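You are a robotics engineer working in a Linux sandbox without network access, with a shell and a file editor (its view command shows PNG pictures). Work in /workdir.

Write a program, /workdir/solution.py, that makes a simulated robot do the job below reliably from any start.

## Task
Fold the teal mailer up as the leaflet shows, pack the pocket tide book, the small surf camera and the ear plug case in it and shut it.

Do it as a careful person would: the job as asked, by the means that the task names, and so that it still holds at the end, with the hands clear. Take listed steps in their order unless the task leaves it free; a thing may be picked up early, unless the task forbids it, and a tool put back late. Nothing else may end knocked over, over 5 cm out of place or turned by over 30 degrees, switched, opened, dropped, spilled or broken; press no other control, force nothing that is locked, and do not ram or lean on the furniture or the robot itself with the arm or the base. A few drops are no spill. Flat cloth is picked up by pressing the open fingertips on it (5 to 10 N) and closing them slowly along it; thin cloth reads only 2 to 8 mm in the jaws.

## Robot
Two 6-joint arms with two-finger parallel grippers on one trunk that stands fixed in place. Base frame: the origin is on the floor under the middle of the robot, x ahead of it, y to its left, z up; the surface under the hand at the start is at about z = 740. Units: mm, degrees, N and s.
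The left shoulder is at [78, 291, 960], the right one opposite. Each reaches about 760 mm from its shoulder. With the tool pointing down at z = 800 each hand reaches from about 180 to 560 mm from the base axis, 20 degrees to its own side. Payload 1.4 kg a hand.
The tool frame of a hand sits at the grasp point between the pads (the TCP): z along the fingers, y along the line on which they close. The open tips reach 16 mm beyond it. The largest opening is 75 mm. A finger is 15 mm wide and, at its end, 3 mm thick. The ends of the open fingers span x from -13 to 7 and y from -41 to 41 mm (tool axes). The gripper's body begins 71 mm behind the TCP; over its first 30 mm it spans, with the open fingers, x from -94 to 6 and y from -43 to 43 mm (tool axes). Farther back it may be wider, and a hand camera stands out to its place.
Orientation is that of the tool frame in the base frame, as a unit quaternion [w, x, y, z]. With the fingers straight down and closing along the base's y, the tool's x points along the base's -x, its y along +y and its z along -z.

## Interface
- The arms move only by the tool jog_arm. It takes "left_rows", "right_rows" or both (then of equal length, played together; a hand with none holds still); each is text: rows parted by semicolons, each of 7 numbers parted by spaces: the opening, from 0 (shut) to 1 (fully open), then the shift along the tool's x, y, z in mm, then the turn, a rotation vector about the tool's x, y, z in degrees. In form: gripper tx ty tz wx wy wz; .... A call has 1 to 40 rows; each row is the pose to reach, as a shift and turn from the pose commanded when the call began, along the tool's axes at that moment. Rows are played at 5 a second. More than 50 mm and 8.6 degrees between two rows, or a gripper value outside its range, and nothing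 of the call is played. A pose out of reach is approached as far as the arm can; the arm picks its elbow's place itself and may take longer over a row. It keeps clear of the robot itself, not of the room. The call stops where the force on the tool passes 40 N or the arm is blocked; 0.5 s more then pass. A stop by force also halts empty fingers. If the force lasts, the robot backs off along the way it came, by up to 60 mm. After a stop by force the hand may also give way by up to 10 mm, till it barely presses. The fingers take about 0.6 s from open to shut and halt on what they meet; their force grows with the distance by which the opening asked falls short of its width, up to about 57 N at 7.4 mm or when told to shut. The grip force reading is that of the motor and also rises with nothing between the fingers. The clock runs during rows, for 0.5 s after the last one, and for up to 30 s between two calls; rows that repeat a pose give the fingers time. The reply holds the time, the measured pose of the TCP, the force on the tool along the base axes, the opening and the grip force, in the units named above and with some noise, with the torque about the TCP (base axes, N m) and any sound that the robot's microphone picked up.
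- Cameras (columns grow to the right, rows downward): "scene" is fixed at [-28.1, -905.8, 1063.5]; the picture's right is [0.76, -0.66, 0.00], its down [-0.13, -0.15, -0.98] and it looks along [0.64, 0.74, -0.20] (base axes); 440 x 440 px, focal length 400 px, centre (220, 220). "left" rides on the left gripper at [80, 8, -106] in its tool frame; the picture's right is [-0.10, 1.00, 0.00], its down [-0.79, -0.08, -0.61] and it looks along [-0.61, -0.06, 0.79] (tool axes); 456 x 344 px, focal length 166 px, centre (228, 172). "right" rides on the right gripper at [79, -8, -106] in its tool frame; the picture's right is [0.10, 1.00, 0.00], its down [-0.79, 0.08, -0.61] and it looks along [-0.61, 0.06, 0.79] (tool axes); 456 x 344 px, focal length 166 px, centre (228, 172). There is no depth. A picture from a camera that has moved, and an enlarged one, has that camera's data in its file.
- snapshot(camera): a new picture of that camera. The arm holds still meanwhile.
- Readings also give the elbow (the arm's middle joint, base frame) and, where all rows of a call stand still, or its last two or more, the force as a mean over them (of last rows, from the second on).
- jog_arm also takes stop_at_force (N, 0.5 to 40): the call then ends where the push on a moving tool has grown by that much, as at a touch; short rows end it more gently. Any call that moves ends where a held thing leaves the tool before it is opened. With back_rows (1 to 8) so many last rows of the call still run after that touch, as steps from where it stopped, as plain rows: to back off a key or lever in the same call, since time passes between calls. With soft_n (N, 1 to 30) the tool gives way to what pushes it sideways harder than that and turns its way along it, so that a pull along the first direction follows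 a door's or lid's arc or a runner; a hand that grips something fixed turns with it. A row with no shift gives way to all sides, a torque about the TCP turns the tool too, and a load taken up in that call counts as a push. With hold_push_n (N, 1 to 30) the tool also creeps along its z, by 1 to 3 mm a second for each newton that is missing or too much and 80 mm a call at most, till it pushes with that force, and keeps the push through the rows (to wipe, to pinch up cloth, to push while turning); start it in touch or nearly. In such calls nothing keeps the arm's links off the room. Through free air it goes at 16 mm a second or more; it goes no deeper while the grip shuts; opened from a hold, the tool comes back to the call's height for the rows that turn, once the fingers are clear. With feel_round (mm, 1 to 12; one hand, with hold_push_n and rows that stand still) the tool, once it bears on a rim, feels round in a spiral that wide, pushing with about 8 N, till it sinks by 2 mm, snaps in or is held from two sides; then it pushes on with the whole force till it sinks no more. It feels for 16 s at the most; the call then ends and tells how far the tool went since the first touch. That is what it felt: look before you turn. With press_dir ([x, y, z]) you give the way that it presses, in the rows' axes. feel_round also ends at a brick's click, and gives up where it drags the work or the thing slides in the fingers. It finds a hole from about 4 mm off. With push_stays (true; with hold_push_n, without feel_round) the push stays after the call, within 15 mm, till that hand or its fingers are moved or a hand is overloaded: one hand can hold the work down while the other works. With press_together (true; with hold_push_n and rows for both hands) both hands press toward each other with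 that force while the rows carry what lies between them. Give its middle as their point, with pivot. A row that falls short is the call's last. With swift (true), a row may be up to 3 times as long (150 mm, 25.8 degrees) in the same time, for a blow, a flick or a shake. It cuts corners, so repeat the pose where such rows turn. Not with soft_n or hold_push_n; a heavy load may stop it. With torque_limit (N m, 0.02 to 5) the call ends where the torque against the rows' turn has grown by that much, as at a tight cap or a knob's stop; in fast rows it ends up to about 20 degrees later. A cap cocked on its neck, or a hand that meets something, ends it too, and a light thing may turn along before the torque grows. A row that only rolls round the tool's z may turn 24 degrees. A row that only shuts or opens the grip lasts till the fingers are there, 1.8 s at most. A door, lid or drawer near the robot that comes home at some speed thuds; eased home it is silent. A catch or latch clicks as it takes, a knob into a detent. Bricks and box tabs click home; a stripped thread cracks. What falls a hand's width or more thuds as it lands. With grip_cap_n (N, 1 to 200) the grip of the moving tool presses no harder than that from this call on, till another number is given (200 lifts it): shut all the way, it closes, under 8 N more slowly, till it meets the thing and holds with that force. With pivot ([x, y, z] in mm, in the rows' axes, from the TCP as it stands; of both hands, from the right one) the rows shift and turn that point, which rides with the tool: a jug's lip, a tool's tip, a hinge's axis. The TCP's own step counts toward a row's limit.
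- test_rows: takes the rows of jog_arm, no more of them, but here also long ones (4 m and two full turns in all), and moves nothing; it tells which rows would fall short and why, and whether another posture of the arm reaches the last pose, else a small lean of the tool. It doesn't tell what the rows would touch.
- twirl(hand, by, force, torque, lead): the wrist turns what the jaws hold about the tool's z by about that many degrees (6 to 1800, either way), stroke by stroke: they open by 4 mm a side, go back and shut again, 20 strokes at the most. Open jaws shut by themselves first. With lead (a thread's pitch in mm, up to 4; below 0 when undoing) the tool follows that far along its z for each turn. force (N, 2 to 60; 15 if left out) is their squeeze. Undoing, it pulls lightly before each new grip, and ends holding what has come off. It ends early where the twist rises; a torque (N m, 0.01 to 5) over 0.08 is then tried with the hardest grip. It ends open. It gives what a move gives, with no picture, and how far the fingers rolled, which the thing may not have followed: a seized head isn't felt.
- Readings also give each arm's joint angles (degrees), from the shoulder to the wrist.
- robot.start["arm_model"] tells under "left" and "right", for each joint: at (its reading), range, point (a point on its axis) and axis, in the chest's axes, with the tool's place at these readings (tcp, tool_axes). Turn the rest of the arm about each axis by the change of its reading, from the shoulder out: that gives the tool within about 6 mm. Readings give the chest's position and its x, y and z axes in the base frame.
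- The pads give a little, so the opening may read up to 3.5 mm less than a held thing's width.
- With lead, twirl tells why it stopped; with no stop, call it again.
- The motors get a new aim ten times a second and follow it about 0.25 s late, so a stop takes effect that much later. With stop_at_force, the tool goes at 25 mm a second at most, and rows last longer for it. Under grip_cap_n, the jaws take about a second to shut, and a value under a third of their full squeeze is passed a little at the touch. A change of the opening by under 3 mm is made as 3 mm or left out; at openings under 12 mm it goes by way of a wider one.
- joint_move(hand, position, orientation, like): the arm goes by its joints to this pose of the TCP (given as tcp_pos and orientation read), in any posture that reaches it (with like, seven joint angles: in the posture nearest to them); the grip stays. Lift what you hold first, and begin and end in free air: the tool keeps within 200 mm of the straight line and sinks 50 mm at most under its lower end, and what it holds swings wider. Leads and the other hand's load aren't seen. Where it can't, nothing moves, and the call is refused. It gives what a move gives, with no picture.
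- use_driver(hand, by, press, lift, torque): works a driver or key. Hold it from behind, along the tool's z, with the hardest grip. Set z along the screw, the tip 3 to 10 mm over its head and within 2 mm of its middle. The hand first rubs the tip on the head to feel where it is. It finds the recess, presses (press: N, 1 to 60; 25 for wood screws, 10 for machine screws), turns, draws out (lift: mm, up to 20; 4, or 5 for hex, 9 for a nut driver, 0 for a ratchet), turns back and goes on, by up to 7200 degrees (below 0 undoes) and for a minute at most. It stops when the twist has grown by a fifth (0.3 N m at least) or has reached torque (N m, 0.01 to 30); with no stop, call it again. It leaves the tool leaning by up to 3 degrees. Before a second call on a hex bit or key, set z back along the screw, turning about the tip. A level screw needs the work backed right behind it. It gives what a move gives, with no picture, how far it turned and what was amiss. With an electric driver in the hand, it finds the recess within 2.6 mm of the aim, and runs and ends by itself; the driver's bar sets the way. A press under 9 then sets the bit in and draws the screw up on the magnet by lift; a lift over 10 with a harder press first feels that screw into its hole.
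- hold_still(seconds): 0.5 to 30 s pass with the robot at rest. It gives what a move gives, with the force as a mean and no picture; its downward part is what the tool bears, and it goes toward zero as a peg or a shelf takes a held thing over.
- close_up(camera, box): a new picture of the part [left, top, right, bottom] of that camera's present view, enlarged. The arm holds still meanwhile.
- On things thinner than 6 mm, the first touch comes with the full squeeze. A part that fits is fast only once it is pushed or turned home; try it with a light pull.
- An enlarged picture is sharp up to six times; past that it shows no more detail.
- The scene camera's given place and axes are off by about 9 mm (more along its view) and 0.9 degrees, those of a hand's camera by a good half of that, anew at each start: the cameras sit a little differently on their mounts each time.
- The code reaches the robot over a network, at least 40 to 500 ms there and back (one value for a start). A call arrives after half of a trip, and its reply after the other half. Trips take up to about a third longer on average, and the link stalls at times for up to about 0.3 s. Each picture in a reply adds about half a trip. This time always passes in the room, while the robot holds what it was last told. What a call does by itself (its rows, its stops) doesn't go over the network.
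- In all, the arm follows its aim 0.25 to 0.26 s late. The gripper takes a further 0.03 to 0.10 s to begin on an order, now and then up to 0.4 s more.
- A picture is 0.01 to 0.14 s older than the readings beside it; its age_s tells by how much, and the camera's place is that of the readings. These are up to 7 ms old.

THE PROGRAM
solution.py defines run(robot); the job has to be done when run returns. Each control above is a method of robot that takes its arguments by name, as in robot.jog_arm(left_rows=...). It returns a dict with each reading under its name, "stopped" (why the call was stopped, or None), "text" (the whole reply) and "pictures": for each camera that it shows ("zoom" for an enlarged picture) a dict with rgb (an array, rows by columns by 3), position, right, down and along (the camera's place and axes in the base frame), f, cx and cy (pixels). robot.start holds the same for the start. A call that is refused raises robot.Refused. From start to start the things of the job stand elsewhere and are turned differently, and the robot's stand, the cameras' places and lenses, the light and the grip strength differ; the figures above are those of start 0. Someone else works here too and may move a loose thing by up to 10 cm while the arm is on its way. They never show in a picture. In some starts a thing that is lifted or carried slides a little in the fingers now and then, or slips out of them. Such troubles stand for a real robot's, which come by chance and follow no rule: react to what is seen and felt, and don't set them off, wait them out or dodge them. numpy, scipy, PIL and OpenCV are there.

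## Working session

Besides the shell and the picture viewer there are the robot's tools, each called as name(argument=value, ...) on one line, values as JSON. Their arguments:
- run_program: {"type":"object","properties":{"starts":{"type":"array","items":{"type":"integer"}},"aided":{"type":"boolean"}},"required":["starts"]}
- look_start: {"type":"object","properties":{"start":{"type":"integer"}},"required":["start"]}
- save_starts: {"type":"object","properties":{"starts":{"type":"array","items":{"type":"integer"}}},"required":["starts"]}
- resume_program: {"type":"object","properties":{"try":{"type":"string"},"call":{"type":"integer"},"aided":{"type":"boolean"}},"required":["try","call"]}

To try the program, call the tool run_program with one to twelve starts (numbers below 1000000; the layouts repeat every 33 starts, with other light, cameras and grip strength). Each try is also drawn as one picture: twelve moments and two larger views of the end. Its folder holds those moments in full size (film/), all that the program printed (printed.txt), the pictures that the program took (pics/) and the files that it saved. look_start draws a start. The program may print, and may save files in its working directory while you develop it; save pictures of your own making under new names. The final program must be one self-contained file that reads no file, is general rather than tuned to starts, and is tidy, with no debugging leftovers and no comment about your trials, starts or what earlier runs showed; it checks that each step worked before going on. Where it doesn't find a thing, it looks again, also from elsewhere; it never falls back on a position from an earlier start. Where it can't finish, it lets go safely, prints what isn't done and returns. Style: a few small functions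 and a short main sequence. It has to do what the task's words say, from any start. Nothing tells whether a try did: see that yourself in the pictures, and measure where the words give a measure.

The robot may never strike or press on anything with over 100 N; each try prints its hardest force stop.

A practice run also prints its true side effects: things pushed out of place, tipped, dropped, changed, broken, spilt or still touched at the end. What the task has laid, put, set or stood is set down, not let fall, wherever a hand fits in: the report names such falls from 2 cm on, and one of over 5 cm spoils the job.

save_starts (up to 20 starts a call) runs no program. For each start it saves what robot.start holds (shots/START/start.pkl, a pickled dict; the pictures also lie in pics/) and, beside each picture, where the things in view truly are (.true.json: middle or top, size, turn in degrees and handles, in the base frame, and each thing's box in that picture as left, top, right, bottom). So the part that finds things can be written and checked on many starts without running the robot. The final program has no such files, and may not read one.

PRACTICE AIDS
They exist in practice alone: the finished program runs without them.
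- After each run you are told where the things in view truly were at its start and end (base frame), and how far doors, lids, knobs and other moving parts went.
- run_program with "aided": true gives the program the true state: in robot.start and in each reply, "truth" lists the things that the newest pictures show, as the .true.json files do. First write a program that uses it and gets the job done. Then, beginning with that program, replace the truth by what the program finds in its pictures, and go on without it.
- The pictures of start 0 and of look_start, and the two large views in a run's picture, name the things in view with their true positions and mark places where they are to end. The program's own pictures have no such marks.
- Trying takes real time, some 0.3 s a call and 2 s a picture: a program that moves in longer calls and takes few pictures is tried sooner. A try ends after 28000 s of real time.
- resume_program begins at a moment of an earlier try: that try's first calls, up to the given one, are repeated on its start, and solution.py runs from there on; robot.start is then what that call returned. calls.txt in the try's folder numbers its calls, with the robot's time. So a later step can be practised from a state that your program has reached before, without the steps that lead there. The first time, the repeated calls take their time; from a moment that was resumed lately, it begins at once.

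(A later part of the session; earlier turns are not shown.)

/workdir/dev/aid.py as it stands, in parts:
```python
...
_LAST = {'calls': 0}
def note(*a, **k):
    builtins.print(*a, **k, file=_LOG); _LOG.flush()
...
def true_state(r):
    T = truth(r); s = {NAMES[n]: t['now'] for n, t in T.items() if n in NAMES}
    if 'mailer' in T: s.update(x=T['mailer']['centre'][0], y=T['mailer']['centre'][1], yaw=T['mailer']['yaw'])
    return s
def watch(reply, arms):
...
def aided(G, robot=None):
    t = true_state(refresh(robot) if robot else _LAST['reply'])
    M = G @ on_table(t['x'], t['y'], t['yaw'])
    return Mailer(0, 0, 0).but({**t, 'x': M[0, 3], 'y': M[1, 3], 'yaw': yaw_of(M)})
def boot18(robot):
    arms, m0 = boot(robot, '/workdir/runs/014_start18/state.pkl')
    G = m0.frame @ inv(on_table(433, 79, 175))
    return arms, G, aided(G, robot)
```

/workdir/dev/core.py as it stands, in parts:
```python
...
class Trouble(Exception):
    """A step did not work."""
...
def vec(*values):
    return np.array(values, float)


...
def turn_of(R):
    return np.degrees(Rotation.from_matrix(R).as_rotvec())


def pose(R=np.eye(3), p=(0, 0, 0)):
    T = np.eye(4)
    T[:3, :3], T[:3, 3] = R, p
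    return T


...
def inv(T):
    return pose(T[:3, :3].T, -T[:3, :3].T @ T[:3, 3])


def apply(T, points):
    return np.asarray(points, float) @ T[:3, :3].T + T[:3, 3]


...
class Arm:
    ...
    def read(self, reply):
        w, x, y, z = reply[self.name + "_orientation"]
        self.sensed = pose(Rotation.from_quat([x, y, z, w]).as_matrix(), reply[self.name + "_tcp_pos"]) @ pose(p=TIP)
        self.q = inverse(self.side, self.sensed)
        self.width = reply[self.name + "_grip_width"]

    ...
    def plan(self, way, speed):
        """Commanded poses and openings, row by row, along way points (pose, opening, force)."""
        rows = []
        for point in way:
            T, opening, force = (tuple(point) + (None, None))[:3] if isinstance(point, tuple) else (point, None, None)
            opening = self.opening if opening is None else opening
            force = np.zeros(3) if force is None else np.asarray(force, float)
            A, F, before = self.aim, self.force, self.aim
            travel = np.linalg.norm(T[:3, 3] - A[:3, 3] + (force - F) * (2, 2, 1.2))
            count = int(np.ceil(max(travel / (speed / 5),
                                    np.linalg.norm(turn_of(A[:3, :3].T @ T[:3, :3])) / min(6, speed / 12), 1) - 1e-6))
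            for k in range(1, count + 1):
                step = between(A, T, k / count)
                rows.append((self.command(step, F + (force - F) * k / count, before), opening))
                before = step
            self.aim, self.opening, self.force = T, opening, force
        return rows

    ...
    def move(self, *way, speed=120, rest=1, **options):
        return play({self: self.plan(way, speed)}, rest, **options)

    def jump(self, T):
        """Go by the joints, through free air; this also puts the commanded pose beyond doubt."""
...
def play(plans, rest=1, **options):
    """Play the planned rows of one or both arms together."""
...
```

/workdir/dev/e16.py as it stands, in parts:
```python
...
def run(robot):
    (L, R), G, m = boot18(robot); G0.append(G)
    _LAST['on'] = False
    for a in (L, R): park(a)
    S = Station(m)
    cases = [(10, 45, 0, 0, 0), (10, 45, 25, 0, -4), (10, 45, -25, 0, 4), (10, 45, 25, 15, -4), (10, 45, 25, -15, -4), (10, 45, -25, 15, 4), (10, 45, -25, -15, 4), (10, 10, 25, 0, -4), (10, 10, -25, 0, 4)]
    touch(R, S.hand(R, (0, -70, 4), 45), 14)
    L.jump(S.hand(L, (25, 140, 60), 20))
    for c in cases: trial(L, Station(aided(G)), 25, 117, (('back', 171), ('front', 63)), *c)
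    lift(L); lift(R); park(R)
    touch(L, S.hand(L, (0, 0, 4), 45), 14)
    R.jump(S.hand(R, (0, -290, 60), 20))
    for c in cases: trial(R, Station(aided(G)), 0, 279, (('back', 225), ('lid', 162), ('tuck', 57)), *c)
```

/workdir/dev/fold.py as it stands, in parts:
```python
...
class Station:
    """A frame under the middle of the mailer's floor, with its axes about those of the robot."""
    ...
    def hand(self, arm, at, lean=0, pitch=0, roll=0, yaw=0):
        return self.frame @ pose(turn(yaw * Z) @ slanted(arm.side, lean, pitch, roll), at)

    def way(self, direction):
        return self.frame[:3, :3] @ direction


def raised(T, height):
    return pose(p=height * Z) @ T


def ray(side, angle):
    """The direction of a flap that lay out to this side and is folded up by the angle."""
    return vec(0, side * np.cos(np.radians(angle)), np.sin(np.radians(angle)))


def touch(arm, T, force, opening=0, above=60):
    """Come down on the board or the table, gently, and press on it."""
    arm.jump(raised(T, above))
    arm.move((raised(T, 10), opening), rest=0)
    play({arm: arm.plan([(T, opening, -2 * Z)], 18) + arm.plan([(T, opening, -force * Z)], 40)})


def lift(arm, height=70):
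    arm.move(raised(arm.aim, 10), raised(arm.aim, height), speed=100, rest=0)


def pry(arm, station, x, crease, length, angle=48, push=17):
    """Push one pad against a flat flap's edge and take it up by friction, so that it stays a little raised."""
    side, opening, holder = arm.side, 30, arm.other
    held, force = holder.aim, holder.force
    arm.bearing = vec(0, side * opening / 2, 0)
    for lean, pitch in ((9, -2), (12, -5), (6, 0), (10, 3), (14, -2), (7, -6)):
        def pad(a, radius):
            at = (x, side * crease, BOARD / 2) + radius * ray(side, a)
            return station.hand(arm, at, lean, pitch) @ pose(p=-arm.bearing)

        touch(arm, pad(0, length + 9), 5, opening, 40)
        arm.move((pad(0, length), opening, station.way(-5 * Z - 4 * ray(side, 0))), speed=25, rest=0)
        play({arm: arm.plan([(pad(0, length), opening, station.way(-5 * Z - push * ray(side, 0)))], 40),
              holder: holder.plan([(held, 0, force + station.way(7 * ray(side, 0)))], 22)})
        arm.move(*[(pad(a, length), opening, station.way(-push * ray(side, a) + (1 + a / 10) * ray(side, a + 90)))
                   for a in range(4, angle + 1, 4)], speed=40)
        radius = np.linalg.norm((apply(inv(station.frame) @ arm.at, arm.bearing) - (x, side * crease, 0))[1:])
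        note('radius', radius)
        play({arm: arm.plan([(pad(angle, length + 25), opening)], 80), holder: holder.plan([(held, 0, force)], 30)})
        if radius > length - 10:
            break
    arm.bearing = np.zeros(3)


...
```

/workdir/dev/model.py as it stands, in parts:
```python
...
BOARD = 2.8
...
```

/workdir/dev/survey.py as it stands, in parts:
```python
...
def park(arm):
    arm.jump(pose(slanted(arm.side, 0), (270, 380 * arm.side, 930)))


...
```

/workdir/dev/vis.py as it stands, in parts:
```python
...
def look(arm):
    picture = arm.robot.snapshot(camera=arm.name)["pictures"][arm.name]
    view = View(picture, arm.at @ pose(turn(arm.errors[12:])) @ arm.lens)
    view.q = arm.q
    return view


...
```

resume_program(try="014_start18", call=1, aided=true)

```text
start 18: the program crashed; ended at 42 s after 25 calls; force stops 0; side effects: lost mailer front is still touched; lost mailer back is still touched; picture: runs/028_start18/film.png
truly, at the start (base frame, mm): teal mailer middle [433.0, 79.0, 741.0], turned 175.0 degrees; pocket tide book middle [633.0, 312.0, 748.0], turned 135.0 degrees; teal mailer inside top [432.0, 75.0, 743.0], turned 175.0 degrees; small surf camera middle [420.0, -291.0, 752.0], turned 172.0 degrees; ear plug case middle [297.0, 305.0, 749.0], turned -176.0 degrees; teal mailer right back ear middle [315.0, 4.0, 741.0], turned to 0.0 degrees (shut 90.0, open 0.0); teal mailer right lid wing middle [316.0, -82.0, 741.0], turned to 0.0 degrees (shut 90.0, open 0.0); teal mailer right wall top middle [276.0, 92.0, 741.0], turned to -0.0 degrees (shut 90.0, open 0.0); teal mailer right inner wall middle [242.0, 95.0, 741.0], turned to -0.0 degrees (shut 90.0, open 0.0); teal mailer right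 outer wall middle [311.0, 89.0, 741.0], turned to -0.0 degrees (shut 90.0, open 0.0); teal mailer right front ear middle [329.0, 172.0, 741.0], turned to -0.0 degrees (shut 90.0, open 0.0); teal mailer back wall middle [426.0, -7.0, 741.0], turned to -0.0 degrees (shut 90.0, open 0.0); teal mailer lid middle [418.0, -90.0, 741.0], turned to -0.0 degrees (shut 90.0, open 0.0); teal mailer front wall middle [440.0, 164.0, 741.0], turned to 0.0 degrees (shut 90.0, open 0.0); teal mailer tuck flap middle [412.0, -170.0, 741.0], turned to -0.0 degrees (shut 90.0, open 0.0); teal mailer left lid wing middle [521.0, -99.0, 741.0], turned to 0.0 degrees (shut 90.0, open 0.0)
truly, at the end (base frame, mm): teal mailer middle [433.0, 79.0, 745.0], turned 175.0 degrees; pocket tide book middle [633.0, 312.0, 748.0], turned 135.0 degrees; teal mailer inside top [433.0, 75.0, 746.0], turned 175.0 degrees; small surf camera middle [420.0, -291.0, 752.0], turned 172.0 degrees; ear plug case middle [297.0, 305.0, 749.0], turned -176.0 degrees; teal mailer back wall middle [426.0, -6.0, 741.0], turned to 4.0 degrees (shut 90.0, open 0.0); teal mailer front wall middle [440.0, 163.0, 752.0], turned to 1.5 degrees (shut 90.0, open 0.0); teal mailer left front ear middle [551.0, 153.0, 752.0], turned to -0.0 degrees (shut 90.0, open 0.0); teal mailer lid middle [419.0, -90.0, 741.0], turned to 0.0 degrees (shut 90.0, open 0.0); teal mailer right back ear middle [315.0, 5.0, 741.0], turned to 0.0 degrees (shut 90.0, open 0.0); teal mailer left back ear middle [537.0, -14.0, 741.0], turned to 0.0 degrees (shut 90.0, open 0.0); teal mailer right lid wing middle [316.0, -81.0, 742.0], turned to 0.0 degrees (shut 90.0, open 0.0); teal mailer left lid wing middle [521.0, -99.0, 742.0], turned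 to 0.0 degrees (shut 90.0, open 0.0); teal mailer left outer wall middle [555.0, 68.0, 746.0], turned to 0.5 degrees (shut 90.0, open 0.0); teal mailer right outer wall middle [311.0, 89.0, 746.0], turned to 0.6 degrees (shut 90.0, open 0.0); teal mailer right front ear middle [329.0, 172.0, 752.0], turned to -0.0 degrees (shut 90.0, open 0.0)
truly, parts that move: teal mailer right back ear turns from 90 (shut) to 0 (open) degrees: 0 at the start, 0 to 0 on the way, 0 at the end; teal mailer right lid wing turns from 90 (shut) to 0 (open) degrees: 0 at the start, 0 to 0 on the way, 0 at the end; teal mailer right wall top turns from 90 (shut) to 0 (open) degrees: -0 at the start, -0 to -0 on the way, -0 at the end; teal mailer right inner wall turns from 90 (shut) to 0 (open) degrees: -0 at the start, -0 to -0 on the way, -0 at the end; teal mailer right outer wall turns from 90 (shut) to 0 (open) degrees: -0 at the start, -0 to 1.1 on the way, 0.6 at the end; teal mailer right front ear turns from 90 (shut) to 0 (open) degrees: -0 at the start, -0 to -0 on the way, -0 at the end; teal mailer back wall turns from 90 (shut) to 0 (open) degrees: -0 at the start, -0 to 8.5 on the way, 4 at the end; teal mailer lid turns from 90 (shut) to 0 (open) degrees: -0 at the start, -0 to -0 on the way, 0 at the end
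Traceback (most recent call last):
  File "solution.py", line 673, in run
    for c in cases: trial(L, Station(aided(G)), 25, 117, (('back', 171), ('front', 63)), *c)
                    ~~~~~^^^^^^^^^^^^^^^^^^^^^^^^^^^^^^^^^^^^^^^^^^^^^^^^^^^^^^^^^^^^^^^^^^^
  File "solution.py", line 659, in trial
    arm.move((pad(edge, rise, lean0 + (lean1 - lean0) * k, pitch1 * k, yaw1 * k), opening, F + 0.5 * Z), speed=60)
    ~~~~~~~~^^^^^^^^^^^^^^^^^^^^^^^^^^^^^^^^^^^^^^^^^^^^^^^^^^^^^^^^^^^^^^^^^^^^^^^^^^^^^^^^^^^^^^^^^^^^^^^^^^^^^^
  File "solution.py", line 177, in move
    return play({self: self.plan(way, speed)}, rest, **options)
                       ~~~~~~~~~^^^^^^^^^^^^
  File "solution.py", line 165, in plan
    rows.append((self.command(step, F + (force - F) * k / count, before), opening))
                 ~~~~~~~~~~~~^^^^^^^^^^^^^^^^^^^^^^^^^^^^^^^^^^^^^^^^^^^
  File "solution.py", line 146, in command
    raise Trouble(f"the {self.name} hand cannot reach {T[:3, 3].round()}")
<run_path>.Trouble: the left hand cannot reach [484. 187. 760.]
```

```bash
cd /workdir; cat runs/028*/log.txt | cut -c1-200
```

```text
left lean 10 45 pitch 0 yaw 0 pivot 0 : r0 1 h10 r0 | h11 r0 | h11 r1 | h12 r1 rest 1
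left lean 10 45 pitch 25 yaw 0 pivot -4 : r0 0 h10 r-0 | h11 r0 | h22 r-6 | h29 r-12 rest 1
```

```bash
cd /workdir
cd dev
python3 - <<'E'
s=open('e16.py').read()
a=s.index("    cases = "); b=s.index("    touch(R,")
s=s[:a]+"""    cases = [(10, 45, 25, 0, -4), (10, 45, 15, 0, -4), (10, 45, 35, 0, -4), (10, 35, 25, 0, -4), (10, 45, 25, 15, -4), (10, 45, 25, -15, -4), (10, 45, 25, 0, 0), (10, 45, 25, 0, 4),
       (10, 45, 30, 0, -4, 3), (10, 45, 30, 0, -4, 8), (10, 45, 30, 0, -4, 5, 9), (20, 45, 30, 0, -4), (4, 45, 30, 0, -4), (10, 45, 30, 0, -4, 5, 14, 15)]
"""+s[b:]
open('e16.py','w').write(s)
E
./mk.sh core.py model.py vis.py survey.py aid.py fold.py e16.py
```

```text
(no output)
```

resume_program(try="014_start18", call=1, aided=true)

```text
start 18: the program crashed; ended at 191 s after 107 calls; force stops 0; side effects: lost mailer back is still touched; picture: runs/029_start18/film.png
truly, at the start (base frame, mm): teal mailer middle [433.0, 79.0, 741.0], turned 175.0 degrees; pocket tide book middle [633.0, 312.0, 748.0], turned 135.0 degrees; teal mailer inside top [432.0, 75.0, 743.0], turned 175.0 degrees; small surf camera middle [420.0, -291.0, 752.0], turned 172.0 degrees; ear plug case middle [297.0, 305.0, 749.0], turned -176.0 degrees; teal mailer right back ear middle [315.0, 4.0, 741.0], turned to 0.0 degrees (shut 90.0, open 0.0); teal mailer right lid wing middle [316.0, -82.0, 741.0], turned to 0.0 degrees (shut 90.0, open 0.0); teal mailer right wall top middle [276.0, 92.0, 741.0], turned to -0.0 degrees (shut 90.0, open 0.0); teal mailer right inner wall middle [242.0, 95.0, 741.0], turned to -0.0 degrees (shut 90.0, open 0.0); teal mailer right outer wall middle [311.0, 89.0, 741.0], turned to -0.0 degrees (shut 90.0, open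 0.0); teal mailer right front ear middle [329.0, 172.0, 741.0], turned to -0.0 degrees (shut 90.0, open 0.0); teal mailer back wall middle [426.0, -7.0, 741.0], turned to -0.0 degrees (shut 90.0, open 0.0); teal mailer lid middle [418.0, -90.0, 741.0], turned to -0.0 degrees (shut 90.0, open 0.0); teal mailer front wall middle [440.0, 164.0, 741.0], turned to 0.0 degrees (shut 90.0, open 0.0); teal mailer tuck flap middle [412.0, -170.0, 741.0], turned to -0.0 degrees (shut 90.0, open 0.0); teal mailer left lid wing middle [521.0, -99.0, 741.0], turned to 0.0 degrees (shut 90.0, open 0.0)
truly, at the end (base frame, mm): teal mailer middle [434.0, 78.0, 742.0], turned 175.0 degrees; pocket tide book middle [633.0, 312.0, 748.0], turned 135.0 degrees; teal mailer inside top [434.0, 74.0, 743.0], turned 175.0 degrees; small surf camera middle [420.0, -291.0, 752.0], turned 172.0 degrees; ear plug case middle [297.0, 305.0, 749.0], turned -176.0 degrees; teal mailer back wall middle [426.0, -7.0, 741.0], turned to 0.2 degrees (shut 90.0, open 0.0); teal mailer lid middle [419.0, -90.0, 741.0], turned to 0.0 degrees (shut 90.0, open 0.0); teal mailer right back ear middle [316.0, 5.0, 742.0], turned to 0.1 degrees (shut 90.0, open 0.0); teal mailer left back ear middle [537.0, -16.0, 742.0], turned to 0.1 degrees (shut 90.0, open 0.0); teal mailer front wall middle [442.0, 163.0, 742.0], turned to 0.8 degrees (shut 90.0, open 0.0); teal mailer right lid wing middle [316.0, -81.0, 742.0], turned to 0.0 degrees (shut 90.0, open 0.0); teal mailer left lid wing middle [521.0, -100.0, 742.0], turned to 0.0 degrees (shut 90.0, open 0.0); teal mailer right outer wall middle [312.0, 90.0, 742.0], turned to 0.6 degrees (shut 90.0, open 0.0); teal mailer left outer wall middle [556.0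, 67.0, 742.0], turned to 0.6 degrees (shut 90.0, open 0.0); teal mailer left front ear middle [553.0, 152.0, 742.0], turned to 0.0 degrees (shut 90.0, open 0.0); teal mailer tuck flap middle [411.0, -170.0, 742.0], turned to -0.0 degrees (shut 90.0, open 0.0)
truly, parts that move: teal mailer right back ear turns from 90 (shut) to 0 (open) degrees: 0 at the start, 0 to 0.1 on the way, 0.1 at the end; teal mailer right lid wing turns from 90 (shut) to 0 (open) degrees: 0 at the start, 0 to 0 on the way, 0 at the end; teal mailer right wall top turns from 90 (shut) to 0 (open) degrees: -0 at the start, -0 to -0 on the way, -0 at the end; teal mailer right inner wall turns from 90 (shut) to 0 (open) degrees: -0 at the start, -0 to -0 on the way, -0 at the end; teal mailer right outer wall turns from 90 (shut) to 0 (open) degrees: -0 at the start, -0 to 1.4 on the way, 0.6 at the end; teal mailer right front ear turns from 90 (shut) to 0 (open) degrees: -0 at the start, -0 to -0 on the way, 0 at the end; teal mailer back wall turns from 90 (shut) to 0 (open) degrees: -0 at the start, -0 to 10.7 on the way, 0.2 at the end; teal mailer lid turns from 90 (shut) to 0 (open) degrees: -0 at the start, -0 to 0.1 on the way, 0 at the end
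Traceback (most recent call last):
  File "solution.py", line 675, in run
    lift(L); lift(R); park(R)
             ~~~~^^^
  File "solution.py", line 601, in lift
    arm.move(raised(arm.aim, 10), raised(arm.aim, height), speed=100, rest=0)
    ~~~~~~~~^^^^^^^^^^^^^^^^^^^^^^^^^^^^^^^^^^^^^^^^^^^^^^^^^^^^^^^^^^^^^^^^^
  File "solution.py", line 177, in move
    return play({self: self.plan(way, speed)}, rest, **options)
  File "solution.py", line 200, in play
    reply = next(iter(plans)).robot.jog_arm(**{arm.name + "_rows": arm.text(rows) for arm, rows in part.items()}, **options)
Refused: row 1 steps farther than a row can; nothing moved
```

```bash
cd /workdir; cat runs/029*/log.txt | cut -c1-200
```

```text
left lean 10 45 pitch 25 yaw 0 pivot -4 : r0 1 h9 r-0 | h9 r1 | h8 r2 | h4 r4 rest 2
left lean 10 45 pitch 15 yaw 0 pivot -4 : r0 0 h10 r-0 | h11 r0 | h17 r-3 | h29 r-12 rest 1
left lean 10 45 pitch 35 yaw 0 pivot -4 : r0 0 h10 r0 | h11 r0 | h20 r-5 | h28 r-15 rest 2
left lean 10 35 pitch 25 yaw 0 pivot -4 : r0 0 h10 r-0 | h11 r0 | h10 r0 | h22 r-7 rest 1
left lean 10 45 pitch 25 yaw 15 pivot -4 : r0 0 h10 r0 | h10 r1 | h30 r-10 | h31 r-16 rest 1
left lean 10 45 pitch 25 yaw -15 pivot -4 : r0 4 h10 r-0 | h12 r-0 | h16 r-2 | h17 r-3 rest 1
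left lean 10 45 pitch 25 yaw 0 pivot 0 : r0 0 h10 r-0 | h11 r0 | h23 r-7 | h28 r-12 rest 1
left lean 10 45 pitch 25 yaw 0 pivot 4 : r0 0 h10 r-0 | h11 r-0 | h25 r-8 | h29 r-13 rest 1
left lean 10 45 pitch 30 yaw 0 pivot -4 : r0 7 h9 r1 | h11 r1 | h13 r0 | h20 r-5 rest 1
left lean 10 45 pitch 30 yaw 0 pivot -4 : r0 -1 h12 r-2 | h12 r-2 | h32 r-14 | h37 r-18 rest 1
left lean 10 45 pitch 30 yaw 0 pivot -4 : r0 2 h4 r-0 | h6 r0 | h22 r-9 | h27 r-15 rest 2
left lean 20 45 pitch 30 yaw 0 pivot -4 : r0 5 h10 r-0 | h17 r-3 | h28 r-12 | h30 r-15 rest 1
left lean 4 45 pitch 30 yaw 0 pivot -4 : r0 -0 h10 r-1 | h9 r0 | h7 r1 | h2 r-17 rest 2
left lean 10 45 pitch 30 yaw 0 pivot -4 : r0 1 h9 r0 | h9 r1 | h7 r3 | h1 r-16 rest 1
```

```bash
cd /workdir/dev
python3 - <<'E'
s=open('core.py').read()
s=s.replace("""            travel = np.linalg.norm(T[:3, 3] - A[:3, 3] + (force - F) * (2, 2, 1.2))
            count = int(np.ceil(max(travel / (speed / 5),
                                    np.linalg.norm(turn_of(A[:3, :3].T @ T[:3, :3])) / min(6, speed / 12), 1) - 1e-6))
""","""            travel = np.linalg.norm(T[:3, 3] - A[:3, 3] + (force - F) * (2, 2, 1.2))
            twist = np.linalg.norm(turn_of(A[:3, :3].T @ T[:3, :3]))
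            count = int(np.ceil(max(travel / (speed / 5), twist / (speed / 12), (twist + 1.4 * np.linalg.norm(force - F)) / 5, 1)))
""")
open('core.py','w').write(s)
E
cat > e16.py <<'E'
def trial(arm, station, x, edge, hinge, stages, push=6, rise=14, opening=30):
    side = arm.side
    arm.bearing = vec(0, side * opening / 2, 0)
    def pad(y, z, lean, pitch=0, yaw=0):
        return station.hand(arm, (x, side * y, z), lean, pitch, 0, side * yaw) @ pose(p=-arm.bearing)
    def height():
        t = true_state(_LAST['reply'])
        return sum(t[n] * w for n, w in hinge) / 57.3
    def radial():
        return side * apply(inv(station.frame) @ arm.at, arm.bearing)[1] - edge
    start = pad(edge + 9, 1, *stages[0])
    F = station.way(-push * side * Y)
    arm.move((raised(start, 30), opening), (raised(start, 8), opening), rest=0)
    play({arm: arm.plan([(start, opening, -5 * Z)], 20) + arm.plan([(pad(edge, 1, *stages[0]), opening, -3 * Z + F)], 30)})
    r0 = radial()
    arm.move((pad(edge, rise, *stages[0]), opening, F + 0.5 * Z), speed=40, rest=0)
    log = ['h%.0f r%.0f' % (height(), radial())]
    for st in stages[1:]:
        arm.move((pad(edge, rise, *st), opening, F + 0.5 * Z), speed=60)
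        log.append('h%.0f r%.0f' % (height(), radial()))
    arm.move((pad(edge + 25, rise + 5, *st), opening), speed=80)
    note(arm.name, stages, ': r0 %.0f |' % r0, ' | '.join(log), 'rest %.0f' % height())
    arm.bearing = np.zeros(3)
G0 = []
def run(robot):
    (L, R), G, m = boot18(robot); G0.append(G)
    _LAST['on'] = False
    for a in (L, R): park(a)
    S = Station(m)
    cases = [((14, 0, -6), (25, 28, -3), (45, 28, 15)), ((14, 0, 0), (20, 25, 10), (45, 28, 15)), ((14, -6, -6), (20, 25, 0), (45, 28, 15)), ((14, 6, 0), (30, 28, 15), (45, 28, 15)), ((20, 0, -6), (25, 28, 5), (45, 28, 15)), ((10, 0, 6), (25, 28, 15), (45, 28, 15))] * 2
    touch(L, S.hand(L, (0, 0, 4), 45), 14)
    R.jump(S.hand(R, (0, -290, 60), 20))
    for c in cases: trial(R, Station(aided(G)), 0, 279, (('back', 225), ('lid', 162), ('tuck', 57)), c)
    lift(L); lift(R); park(R); park(L)
    touch(R, S.hand(R, (0, -70, 4), 45), 14)
    L.jump(S.hand(L, (25, 140, 60), 20))
    for c in cases: trial(L, Station(aided(G)), 25, 117, (('back', 171), ('front', 63)), c)
E
./mk.sh core.py model.py vis.py survey.py aid.py fold.py e16.py
```

```text
(no output)
```

resume_program(try="014_start18", call=1, aided=true)

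```text
start 18: the program ran to its end; ended at 316 s after 159 calls; force stops 0; side effects: lost mailer back is still touched; picture: runs/030_start18/film.png
truly, at the start (base frame, mm): teal mailer middle [433.0, 79.0, 741.0], turned 175.0 degrees; pocket tide book middle [633.0, 312.0, 748.0], turned 135.0 degrees; teal mailer inside top [432.0, 75.0, 743.0], turned 175.0 degrees; small surf camera middle [420.0, -291.0, 752.0], turned 172.0 degrees; ear plug case middle [297.0, 305.0, 749.0], turned -176.0 degrees; teal mailer right back ear middle [315.0, 4.0, 741.0], turned to 0.0 degrees (shut 90.0, open 0.0); teal mailer right lid wing middle [316.0, -82.0, 741.0], turned to 0.0 degrees (shut 90.0, open 0.0); teal mailer right wall top middle [276.0, 92.0, 741.0], turned to -0.0 degrees (shut 90.0, open 0.0); teal mailer right inner wall middle [242.0, 95.0, 741.0], turned to -0.0 degrees (shut 90.0, open 0.0); teal mailer right outer wall middle [311.0, 89.0, 741.0], turned to -0.0 degrees (shut 90.0, open 0.0); teal mailer right front ear middle [329.0, 172.0, 741.0], turned to -0.0 degrees (shut 90.0, open 0.0); teal mailer back wall middle [426.0, -7.0, 741.0], turned to -0.0 degrees (shut 90.0, open 0.0); teal mailer lid middle [418.0, -90.0, 741.0], turned to -0.0 degrees (shut 90.0, open 0.0); teal mailer front wall middle [440.0, 164.0, 741.0], turned to 0.0 degrees (shut 90.0, open 0.0); teal mailer tuck flap middle [412.0, -170.0, 741.0], turned to -0.0 degrees (shut 90.0, open 0.0); teal mailer left lid wing middle [521.0, -99.0, 741.0], turned to 0.0 degrees (shut 90.0, open 0.0)
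truly, at the end (base frame, mm): teal mailer middle [436.0, 81.0, 741.0], turned 174.0 degrees; pocket tide book middle [633.0, 312.0, 748.0], turned 135.0 degrees; teal mailer inside top [435.0, 77.0, 743.0], turned 174.0 degrees; small surf camera middle [420.0, -291.0, 752.0], turned 172.0 degrees; ear plug case middle [297.0, 305.0, 749.0], turned -176.0 degrees; teal mailer back wall middle [427.0, -4.0, 741.0], turned to -0.0 degrees (shut 90.0, open 0.0); teal mailer front wall middle [444.0, 166.0, 742.0], turned to 1.1 degrees (shut 90.0, open 0.0); teal mailer lid middle [418.0, -88.0, 741.0], turned to 0.0 degrees (shut 90.0, open 0.0); teal mailer left front ear middle [555.0, 153.0, 742.0], turned to 0.1 degrees (shut 90.0, open 0.0); teal mailer right back ear middle [316.0, 9.0, 742.0], turned to 0.1 degrees (shut 90.0, open 0.0); teal mailer left back ear middle [537.0, -14.0, 742.0], turned to 0.1 degrees (shut 90.0, open 0.0); teal mailer right lid wing middle [316.0, -77.0, 742.0], turned to 0.1 degrees (shut 90.0, open 0.0); teal mailer left lid wing middle [520.0, -99.0, 742.0], turned to 0.1 degrees (shut 90.0, open 0.0); teal mailer right outer wall middle [314.0, 94.0, 742.0], turned to 0.7 degrees (shut 90.0, open 0.0); teal mailer right front ear middle [334.0, 176.0, 742.0], turned to 0.0 degrees (shut 90.0, open 0.0); teal mailer left outer wall middle [557.0, 68.0, 742.0], turned to 0.7 degrees (shut 90.0, open 0.0)
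truly, parts that move: teal mailer right back ear turns from 90 (shut) to 0 (open) degrees: 0 at the start, 0 to 0.1 on the way, 0.1 at the end; teal mailer right lid wing turns from 90 (shut) to 0 (open) degrees: 0 at the start, 0 to 0.1 on the way, 0.1 at the end; teal mailer right wall top turns from 90 (shut) to 0 (open) degrees: -0 at the start, -0 to -0 on the way, -0 at the end; teal mailer right inner wall turns from 90 (shut) to 0 (open) degrees: -0 at the start, -0 to -0 on the way, -0 at the end; teal mailer right outer wall turns from 90 (shut) to 0 (open) degrees: -0 at the start, -0 to 1.4 on the way, 0.7 at the end; teal mailer right front ear turns from 90 (shut) to 0 (open) degrees: -0 at the start, -0 to -0 on the way, 0 at the end; teal mailer back wall turns from 90 (shut) to 0 (open) degrees: -0 at the start, -0 to 9.7 on the way, -0 at the end; teal mailer lid turns from 90 (shut) to 0 (open) degrees: -0 at the start, -0.1 to 5.4 on the way, 0 at the end
```

```bash
cd /workdir; cat runs/030*/log.txt | cut -c1-200
```

```text
right ((14, 0, -6), (25, 28, -3), (45, 28, 15)) : r0 1 | h13 r0 | h15 r-0 | h42 r-19 rest 1
right ((14, 0, 0), (20, 25, 10), (45, 28, 15)) : r0 -0 | h15 r-1 | h13 r0 | h36 r-16 rest 1
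right ((14, -6, -6), (20, 25, 0), (45, 28, 15)) : r0 0 | h14 r-0 | h20 r-2 | h41 r-20 rest 1
right ((14, 6, 0), (30, 28, 15), (45, 28, 15)) : r0 0 | h13 r-0 | h12 r2 | h34 r-13 rest 1
right ((20, 0, -6), (25, 28, 5), (45, 28, 15)) : r0 1 | h13 r1 | h18 r-1 | h24 r-5 rest 1
right ((10, 0, 6), (25, 28, 15), (45, 28, 15)) : r0 0 | h15 r-0 | h11 r1 | h21 r-5 rest 1
right ((14, 0, -6), (25, 28, -3), (45, 28, 15)) : r0 0 | h14 r-0 | h21 r-3 | h24 r-6 rest 1
right ((14, 0, 0), (20, 25, 10), (45, 28, 15)) : r0 0 | h13 r-0 | h12 r1 | h36 r-16 rest 1
right ((14, -6, -6), (20, 25, 0), (45, 28, 15)) : r0 1 | h14 r1 | h19 r-2 | h41 r-19 rest 1
right ((14, 6, 0), (30, 28, 15), (45, 28, 15)) : r0 -0 | h13 r-1 | h11 r1 | h35 r-15 rest 1
right ((20, 0, -6), (25, 28, 5), (45, 28, 15)) : r0 1 | h15 r0 | h17 r-2 | h40 r-20 rest 1
right ((10, 0, 6), (25, 28, 15), (45, 28, 15)) : r0 1 | h15 r0 | h12 r1 | h35 r-16 rest 1
left ((14, 0, -6), (25, 28, -3), (45, 28, 15)) : r0 0 | h9 r-0 | h11 r-0 | h32 r-20 rest 1
left ((14, 0, 0), (20, 25, 10), (45, 28, 15)) : r0 -0 | h9 r-1 | h8 r1 | h5 r2 rest 1
left ((14, -6, -6), (20, 25, 0), (45, 28, 15)) : r0 -0 | h8 r-0 | h16 r-2 | h31 r-17 rest 1
left ((14, 6, 0), (30, 28, 15), (45, 28, 15)) : r0 -1 | h10 r-1 | h11 r1 | h29 r-18 rest 1
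left ((20, 0, -6), (25, 28, 5), (45, 28, 15)) : r0 1 | h8 r1 | h17 r-1 | h32 r-18 rest 1
left ((10, 0, 6), (25, 28, 15), (45, 28, 15)) : r0 0 | h9 r0 | h9 r2 | h30 r-16 rest 1
left ((14, 0, -6), (25, 28, -3), (45, 28, 15)) : r0 0 | h9 r0 | h20 r-3 | h33 r-21 rest 1
left ((14, 0, 0), (20, 25, 10), (45, 28, 15)) : r0 0 | h9 r-0 | h11 r1 | h32 r-20 rest 1
left ((14, -6, -6), (20, 25, 0), (45, 28, 15)) : r0 0 | h9 r0 | h16 r-2 | h33 r-21 rest 1
left ((14, 6, 0), (30, 28, 15), (45, 28, 15)) : r0 -0 | h8 r-0 | h10 r1 | h30 r-17 rest 1
left ((20, 0, -6), (25, 28, 5), (45, 28, 15)) : r0 1 | h9 r0 | h13 r-0 | h31 r-16 rest 1
left ((10, 0, 6), (25, 28, 15), (45, 28, 15)) : r0 0 | h8 r-0 | h10 r1 | h29 r-17 rest 1
```

```bash
cd /workdir
cd dev
python3 - <<'E'
s=open('fold.py').read()
a=s.index('def pry(')
s=s[:a]+'''def get_under(arm, station, x, edge, rise=14, push=6, opening=30):
    """Take a flat flap's edge up a little by friction, then twist the finger's corner in under it."""
    side = arm.side
    arm.bearing = vec(0, side * opening / 2, 0)
    inward = station.way(-side * Y)

    def pad(y, z, lean, pitch, yaw):
        return station.hand(arm, (x, side * y, z), lean, pitch, 0, side * yaw) @ pose(p=-arm.bearing)

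    for lean in (16, 12, 19, 14, 10):
        touch(arm, pad(edge + 9, 1, lean, -4, -6), 5, opening, 40)
        arm.move((pad(edge, 1, lean, -4, -6), opening, push * inward - 3 * Z), speed=30)
        arm.move(*[(pad(edge, rise, *slant), opening, push * inward + Z * rise / 14) for slant in
                   ((lean, -4, -6), (22, 27, 0), (45, 28, 15))], speed=55)
        _, y, z = apply(inv(station.frame) @ arm.at, arm.bearing)
        note('under', side * y - edge, z)
        arm.move((pad(edge - 15, rise, 48, 10, 5), opening, Z), speed=60) if side * y < edge - 4 else None
        if side * y < edge - 4:
            return
        arm.move((pad(edge + 20, rise + 20, 30, 10, 5), opening), speed=80)
    raise Trouble("no finger went under a flap")


def sweep(arm, station, x, crease, path, opening=0, lean=50, speed=80):
    """Take the outer finger's end along (angle, radius, force) about a crease."""
    arm.bearing = vec(0, arm.side * opening / 2, 0)
    arm.move(*[(station.hand(arm, (x, arm.side * crease, BOARD / 2) + radius * ray(arm.side, angle), lean) @ pose(p=-arm.bearing),
                opening, station.way(force * ray(arm.side, angle + 90))) for angle, radius, force in path], speed=speed)


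'''
open('fold.py','w').write(s)
E
cat > e15.py <<'E'
def run(robot):
    (L, R), G, m = boot18(robot)
    for a in (L, R): park(a)
    S = Station(m)
    note('back')
    touch(L, S.hand(L, (0, 25, 4), 55), 18)
    get_under(R, S, 0, 279)
    sweep(R, S, 0, 54, [(a, 205, 1.5) for a in range(10, 51, 5)], 30)
    sweep(R, S, 0, 54, [(35, 207, 0), (20, 210, 0), (12, 250, 0)], 30)
    sweep(R, S, 0, 54, [(12, 250, 0), (12, 250, 0), (10, 200, 0)])
    for path in ([(a, 200, 1.5) for a in range(20, 81, 10)], [(80, 150, 2), (80, 100, 3), (85, 55, 4)],
                 [(a, 52, 5) for a in range(95, 140, 10)], [(a, 50, 5) for a in (145, 155, 165)], [(175, 50, 5)], [(a, 52, 0) for a in (150, 120, 90, 60)]):
        sweep(R, S, 0, 54, path)
    look(L); look(R)
    sweep(R, S, 0, 54, [(45, 150, 0)])
    lift(L); park(R)
    S = Station(aided(G))
    note('front')
    R.jump(S.hand(R, (-200, -30, 260), 0, 30))
    R.move(S.hand(R, (-200, 30, 120), -10, 30))
    touch(R, S.hand(R, (-60, 0, 4), -10, 30), 18)
    get_under(L, S, 45, 117, 9, 8)
    for path in ([(a, 48, 4.5) for a in range(20, 140, 10)], [(a, 48, 5) for a in (145, 155, 165)], [(175, 48, 5)], [(a, 50, 0) for a in (150, 120, 90, 60)]):
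        sweep(L, S, 45, 54, path, 30)
    look(L); look(R)
E
./mk.sh core.py model.py vis.py survey.py aid.py fold.py e15.py
```

```text
(no output)
```

resume_program(try="014_start18", call=1, aided=true)

```text
start 18: the program crashed; ended at 57 s after 28 calls; force stops 0; side effects: none; picture: runs/031_start18/film.png
truly, at the start (base frame, mm): teal mailer middle [433.0, 79.0, 741.0], turned 175.0 degrees; pocket tide book middle [633.0, 312.0, 748.0], turned 135.0 degrees; teal mailer inside top [432.0, 75.0, 743.0], turned 175.0 degrees; small surf camera middle [420.0, -291.0, 752.0], turned 172.0 degrees; ear plug case middle [297.0, 305.0, 749.0], turned -176.0 degrees; teal mailer right back ear middle [315.0, 4.0, 741.0], turned to 0.0 degrees (shut 90.0, open 0.0); teal mailer right lid wing middle [316.0, -82.0, 741.0], turned to 0.0 degrees (shut 90.0, open 0.0); teal mailer right wall top middle [276.0, 92.0, 741.0], turned to -0.0 degrees (shut 90.0, open 0.0); teal mailer right inner wall middle [242.0, 95.0, 741.0], turned to -0.0 degrees (shut 90.0, open 0.0); teal mailer right outer wall middle [311.0, 89.0, 741.0], turned to -0.0 degrees (shut 90.0, open 0.0); teal mailer right front ear middle [329.0, 172.0, 741.0], turned to -0.0 degrees (shut 90.0, open 0.0); teal mailer back wall middle [426.0, -7.0, 741.0], turned to -0.0 degrees (shut 90.0, open 0.0); teal mailer lid middle [418.0, -90.0, 741.0], turned to -0.0 degrees (shut 90.0, open 0.0); teal mailer front wall middle [440.0, 164.0, 741.0], turned to 0.0 degrees (shut 90.0, open 0.0); teal mailer tuck flap middle [412.0, -170.0, 741.0], turned to -0.0 degrees (shut 90.0, open 0.0); teal mailer left lid wing middle [521.0, -99.0, 741.0], turned to 0.0 degrees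 (shut 90.0, open 0.0)
truly, at the end (base frame, mm): teal mailer middle [433.0, 79.0, 741.0], turned 175.0 degrees; pocket tide book middle [633.0, 312.0, 748.0], turned 135.0 degrees; teal mailer inside top [433.0, 75.0, 743.0], turned 175.0 degrees; small surf camera middle [420.0, -291.0, 752.0], turned 172.0 degrees; ear plug case middle [297.0, 305.0, 749.0], turned -176.0 degrees; teal mailer front wall middle [440.0, 164.0, 742.0], turned to 0.0 degrees (shut 90.0, open 0.0); teal mailer back wall middle [428.0, 19.0, 773.0], turned to 78.5 degrees (shut 90.0, open 0.0); teal mailer lid middle [426.0, 2.0, 855.0], turned to -0.3 degrees (shut 90.0, open 0.0); teal mailer left front ear middle [551.0, 153.0, 742.0], turned to 0.0 degrees (shut 90.0, open 0.0); teal mailer left outer wall middle [555.0, 69.0, 742.0], turned to 0.0 degrees (shut 90.0, open 0.0); teal mailer right lid wing middle [324.0, 10.0, 855.0], turned to -0.0 degrees (shut 90.0, open 0.0); teal mailer right front ear middle [329.0, 172.0, 742.0], turned to 0.0 degrees (shut 90.0, open 0.0); teal mailer right outer wall middle [311.0, 89.0, 742.0], turned to 0.0 degrees (shut 90.0, open 0.0); teal mailer left lid wing middle [529.0, -7.0, 855.0], turned to -1.4 degrees (shut 90.0, open 0.0); teal mailer left back ear middle [537.0, 3.0, 770.0], turned to -15.8 degrees (shut 90.0, open 0.0); teal mailer right inner wall middle [242.0, 95.0, 742.0], turned to -0.0 degrees (shut 90.0, open 0.0)
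truly, parts that move: teal mailer right back ear turns from 90 (shut) to 0 (open) degrees: 0 at the start, -37.8 to 0 on the way, -15.8 at the end; teal mailer right lid wing turns from 90 (shut) to 0 (open) degrees: 0 at the start, 0 to 0 on the way, -0 at the end; teal mailer right wall top turns from 90 (shut) to 0 (open) degrees: -0 at the start, -0 to -0 on the way, -0 at the end; teal mailer right inner wall turns from 90 (shut) to 0 (open) degrees: -0 at the start, -0 to -0 on the way, -0 at the end; teal mailer right outer wall turns from 90 (shut) to 0 (open) degrees: -0 at the start, -0 to -0 on the way, 0 at the end; teal mailer right front ear turns from 90 (shut) to 0 (open) degrees: -0 at the start, -0 to -0 on the way, 0 at the end; teal mailer back wall turns from 90 (shut) to 0 (open) degrees: -0 at the start, -0 to 149.7 on the way, 78.5 at the end; teal mailer lid turns from 90 (shut) to 0 (open) degrees: -0 at the start, -8.6 to 11.9 on the way, -0.3 at the end
Traceback (most recent call last):
  File "solution.py", line 653, in run
    R.move(S.hand(R, (-200, 30, 120), -10, 30))
    ~~~~~~^^^^^^^^^^^^^^^^^^^^^^^^^^^^^^^^^^^^^
  File "solution.py", line 177, in move
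    return play({self: self.plan(way, speed)}, rest, **options)
  File "solution.py", line 208, in play
    raise Trouble(f"a move was stopped: {reply['stopped'] or 'out of reach'}") from watch(reply, list(plans))
<run_path>.Trouble: a move was stopped: out of reach
```

```bash
cd /workdir; cat runs/031*/log.txt | cut -c1-200
```

```text
t2 l[270.3 383.3 929. ] e[ 0.3  3.3 -1. ] F[1. 1. 2.] w75 M(433 79 175 t0) 
t4 r[ 272.1 -379.7  929.7] e[ 2.1  0.3 -0.3] F[ 2. -0.  1.] w75 M(433 79 175 t0) 
back
t6 l[447.3 112.6 805.4] e[-2.2  2.2  1.4] F[-4. -0.  1.] w75 M(433 79 175 t0) 
t7 l[448.9 111.1 752.9] e[-0.6  0.7 -1.1] F[-5. -1.  3.] w0 M(433 79 175 t0) 
t10 l[448.9 112.6 740.7] e[-0.6  2.2 -3.3] F[-4.  0. 21.] w0 M(433 79 175 t0) 
t11 r[ 421.5 -190.3  787. ] e[-5.4 -2.9  1.8] F[-4. -0.  1.] w75 M(433 79 175 t0) 
t12 r[ 424.9 -188.1  753.7] e[-2.  -0.7 -1.4] F[ 4. -0.  1.] w30 M(433 79 175 t0) 
t14 r[ 424.7 -189.3  745.5] e[-2.2 -1.9  0.4] F[-1. -1.  8.] w30 M(433 79 175 t0) 
t15 r[ 427.1 -179.6  746.2] e[-0.4 -1.1  1.1] F[-4. -9.  5.] w30 M(433 79 175 t0) 
t20 r[ 426.3 -163.6  773.4] e[-5.2 19.3  8.8] F[ 1. -0.  2.] w30 M(433 79 175 t0) tu2 li6 ba6
under -19.356397847267147 22.199957658008977
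t22 r[ 429.5 -167.4  764.8] e[-1.2  0.6 -0.4] F[-2.  1.  0.] w30 M(433 79 175 t0) tu2 li4 ba4
t27 r[433.9 -89.5 909.3] e[-1.4  0.8 -0.6] F[-0. -2. -2.] w30 M(433 79 175 t0) tu4 li12 ba42
t30 r[ 427.1 -202.8  803.5] e[-0.2 -0.  -1.3] F[-2.  2.  1.] w30 M(433 79 175 t0) tu1 ba16 li1
t32 r[ 427.9 -165.4  774.8] e[-2.1 -0.5 -1.3] F[ 0. -1.  0.] w0 M(433 79 175 t0) tu1 li1 ba16
t37 r[439.9  -1.1 938.2] e[-1.6  2.  -0.1] F[-3. -2. -1.] w0 M(433 79 175 t0) tu3 li10 ba74
t40 r[442.4  32.5 805. ] e[-1.2  5.7  8.9] F[-1. -5.  3.] w0 M(433 79 175 t0) ba94 li1 tu1
t42 r[445.4  74.  785.3] e[-1.2  5.8  7.2] F[-5. -6.  6.] w0 M(433 79 175 t0) ba137 li1 Lbe-4 Rbe-4 tu1
t44 r[446.2  79.9 776.9] e[-1.1  0.2 22.5] F[-6. -7. 13.] w0 M(433 79 175 t0) ba146 li-4 Lbe-26 Rbe-26 tu1
t45 r[446.5  81.4 773.6] e[-1.   0.1 27.9] F[-6. -8. 13.] w0 M(433 79 175 t0) ba150 li-9 Lbe-38 Lw-2 Rbe-38 tu1
t47 r[441.5   4.8 784.9] e[-0.6 -0.9 -1.5] F[ 2.  2. -1.] w0 M(433 79 175 t0) ba78 Lbe-16 Rbe-16 Lw-1
t50 r[434.9 -75.4 845.4] e[-1.5 -1.1 -2.1] F[ 1.  1. -1.] w0 M(433 79 175 t0) ba78 tu1 Lw-1 Lbe-16
t52 l[448.4 111.  810.6] e[-1.1  0.6 -3.4] F[ 0.  0. -3.] w0 M(433 79 175 t0) ba78 tu1 Lw-1 Lbe-16
t53 r[ 274.6 -379.7  928.7] e[ 4.6  0.3 -1.3] F[3. 0. 0.] w0 M(433 79 175 t0) ba78 Lw-1 Lbe-16 Rbe-16
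front
t55 r[ 245.    71.2 1001.2] e[-1.1  1.5  1.2] F[-1. -5. -4.] w0 M(433 79 175 t0) ba78 Lw-1 Lbe-16 Rbe-16
t57 r[249.1 115.8 887.5] e[0. 0. 0.] F[-0. -2.  1.] w0 M(433 79 175 t0) ba78 Lw-1 Lbe-16 |right hand out of reach, approached as far as the arm can: row 6 (row 6: the arm would meet the other arm; sho
```

```bash
cd /workdir/dev
python3 - <<'E'
s=open('e15.py').read()
s=s.replace("""[(175, 50, 5)], [(a, 52, 0) for a in (150, 120, 90, 60)]):
        sweep(R, S, 0, 54, path)
""","""):
        sweep(R, S, 0, 54, path)
    watch(robot.hold_still(seconds=10), [R])
    sweep(R, S, 0, 54, [(a, 52, 0) for a in (150, 120, 90, 60)])
""").replace("lift(L); park(R)","lift(L); park(R); park(L)")
s=s.replace("""    R.jump(S.hand(R, (-200, -30, 260), 0, 30))
    R.move(S.hand(R, (-200, 30, 120), -10, 30))
    touch(R, S.hand(R, (-60, 0, 4), -10, 30), 18)
""","""    R.jump(S.hand(R, (-100, -100, 290), 0, 30))
    R.move(S.hand(R, (-100, 15, 270), -12, 30), S.hand(R, (-60, 0, 64), -12, 30))
    touch(R, S.hand(R, (-60, 0, 4), -12, 30), 18)
""").replace("""[(175, 48, 5)], [(a, 50, 0) for a in (150, 120, 90, 60)]):
        sweep(L, S, 45, 54, path, 30)
""","""):
        sweep(L, S, 45, 54, path, 30)
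    watch(robot.hold_still(seconds=10), [L])
    sweep(L, S, 45, 54, [(a, 50, 0) for a in (150, 120, 90, 60)], 30)
""")
open('e15.py','w').write(s)
E
./mk.sh core.py model.py vis.py survey.py aid.py fold.py e15.py
```

```text
(no output)
```

resume_program(try="014_start18", call=1, aided=true)

```text
start 18: the program crashed; ended at 66 s after 28 calls; force stops 0; side effects: none; picture: runs/032_start18/film.png
truly, at the start (base frame, mm): teal mailer middle [433.0, 79.0, 741.0], turned 175.0 degrees; pocket tide book middle [633.0, 312.0, 748.0], turned 135.0 degrees; teal mailer inside top [432.0, 75.0, 743.0], turned 175.0 degrees; small surf camera middle [420.0, -291.0, 752.0], turned 172.0 degrees; ear plug case middle [297.0, 305.0, 749.0], turned -176.0 degrees; teal mailer right back ear middle [315.0, 4.0, 741.0], turned to 0.0 degrees (shut 90.0, open 0.0); teal mailer right lid wing middle [316.0, -82.0, 741.0], turned to 0.0 degrees (shut 90.0, open 0.0); teal mailer right wall top middle [276.0, 92.0, 741.0], turned to -0.0 degrees (shut 90.0, open 0.0); teal mailer right inner wall middle [242.0, 95.0, 741.0], turned to -0.0 degrees (shut 90.0, open 0.0); teal mailer right outer wall middle [311.0, 89.0, 741.0], turned to -0.0 degrees (shut 90.0, open 0.0); teal mailer right front ear middle [329.0, 172.0, 741.0], turned to -0.0 degrees (shut 90.0, open 0.0); teal mailer back wall middle [426.0, -7.0, 741.0], turned to -0.0 degrees (shut 90.0, open 0.0); teal mailer lid middle [418.0, -90.0, 741.0], turned to -0.0 degrees (shut 90.0, open 0.0); teal mailer front wall middle [440.0, 164.0, 741.0], turned to 0.0 degrees (shut 90.0, open 0.0); teal mailer tuck flap middle [412.0, -170.0, 741.0], turned to -0.0 degrees (shut 90.0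, open 0.0); teal mailer left lid wing middle [521.0, -99.0, 741.0], turned to 0.0 degrees (shut 90.0, open 0.0)
truly, at the end (base frame, mm): teal mailer middle [433.0, 79.0, 741.0], turned 175.0 degrees; pocket tide book middle [633.0, 312.0, 748.0], turned 135.0 degrees; teal mailer inside top [433.0, 75.0, 743.0], turned 175.0 degrees; small surf camera middle [420.0, -291.0, 752.0], turned 172.0 degrees; ear plug case middle [297.0, 305.0, 749.0], turned -176.0 degrees; teal mailer tuck flap middle [428.0, 16.0, 937.0], turned to 1.3 degrees (shut 90.0, open 0.0); teal mailer right lid wing middle [326.0, 28.0, 857.0], turned to -0.0 degrees (shut 90.0, open 0.0); teal mailer lid middle [428.0, 20.0, 857.0], turned to -0.1 degrees (shut 90.0, open 0.0); teal mailer right back ear middle [318.0, 27.0, 771.0], turned to -14.9 degrees (shut 90.0, open 0.0); teal mailer left lid wing middle [530.0, 11.0, 857.0], turned to -1.1 degrees (shut 90.0, open 0.0); teal mailer right front ear middle [329.0, 172.0, 742.0], turned to 0.0 degrees (shut 90.0, open 0.0); teal mailer back wall middle [428.0, 24.0, 773.0], turned to 87.3 degrees (shut 90.0, open 0.0); teal mailer right outer wall middle [311.0, 89.0, 742.0], turned to 0.0 degrees (shut 90.0, open 0.0); teal mailer right wall top middle [276.0, 92.0, 742.0], turned to -0.0 degrees (shut 90.0, open 0.0); teal mailer right inner wall middle [242.0, 95.0, 742.0], turned to -0.0 degrees (shut 90.0, open 0.0); teal mailer front wall middle [440.0, 164.0, 742.0], turned to 0.0 degrees (shut 90.0, open 0.0)
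truly, parts that move: teal mailer right back ear turns from 90 (shut) to 0 (open) degrees: 0 at the start, -31.3 to 0 on the way, -14.9 at the end; teal mailer right lid wing turns from 90 (shut) to 0 (open) degrees: 0 at the start, 0 to 0 on the way, -0 at the end; teal mailer right wall top turns from 90 (shut) to 0 (open) degrees: -0 at the start, -0 to -0 on the way, -0 at the end; teal mailer right inner wall turns from 90 (shut) to 0 (open) degrees: -0 at the start, -0 to -0 on the way, -0 at the end; teal mailer right outer wall turns from 90 (shut) to 0 (open) degrees: -0 at the start, -0 to -0 on the way, 0 at the end; teal mailer right front ear turns from 90 (shut) to 0 (open) degrees: -0 at the start, -0 to -0 on the way, 0 at the end; teal mailer back wall turns from 90 (shut) to 0 (open) degrees: -0 at the start, -0 to 147.8 on the way, 87.3 at the end; teal mailer lid turns from 90 (shut) to 0 (open) degrees: -0 at the start, -5.4 to 12.2 on the way, -0.1 at the end
Traceback (most recent call last):
  File "solution.py", line 655, in run
    R.move(S.hand(R, (-100, 15, 270), -12, 30), S.hand(R, (-60, 0, 64), -12, 30))
    ~~~~~~^^^^^^^^^^^^^^^^^^^^^^^^^^^^^^^^^^^^^^^^^^^^^^^^^^^^^^^^^^^^^^^^^^^^^^^
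  File "solution.py", line 177, in move
    return play({self: self.plan(way, speed)}, rest, **options)
                       ~~~~~~~~~^^^^^^^^^^^^
  File "solution.py", line 165, in plan
    rows.append((self.command(step, F + (force - F) * k / count, before), opening))
                 ~~~~~~~~~~~~^^^^^^^^^^^^^^^^^^^^^^^^^^^^^^^^^^^^^^^^^^^
  File "solution.py", line 146, in command
    raise Trouble(f"the {self.name} hand cannot reach {T[:3, 3].round()}")
<run_path>.Trouble: the right hand cannot reach [ 346.   62. 1018.]
```

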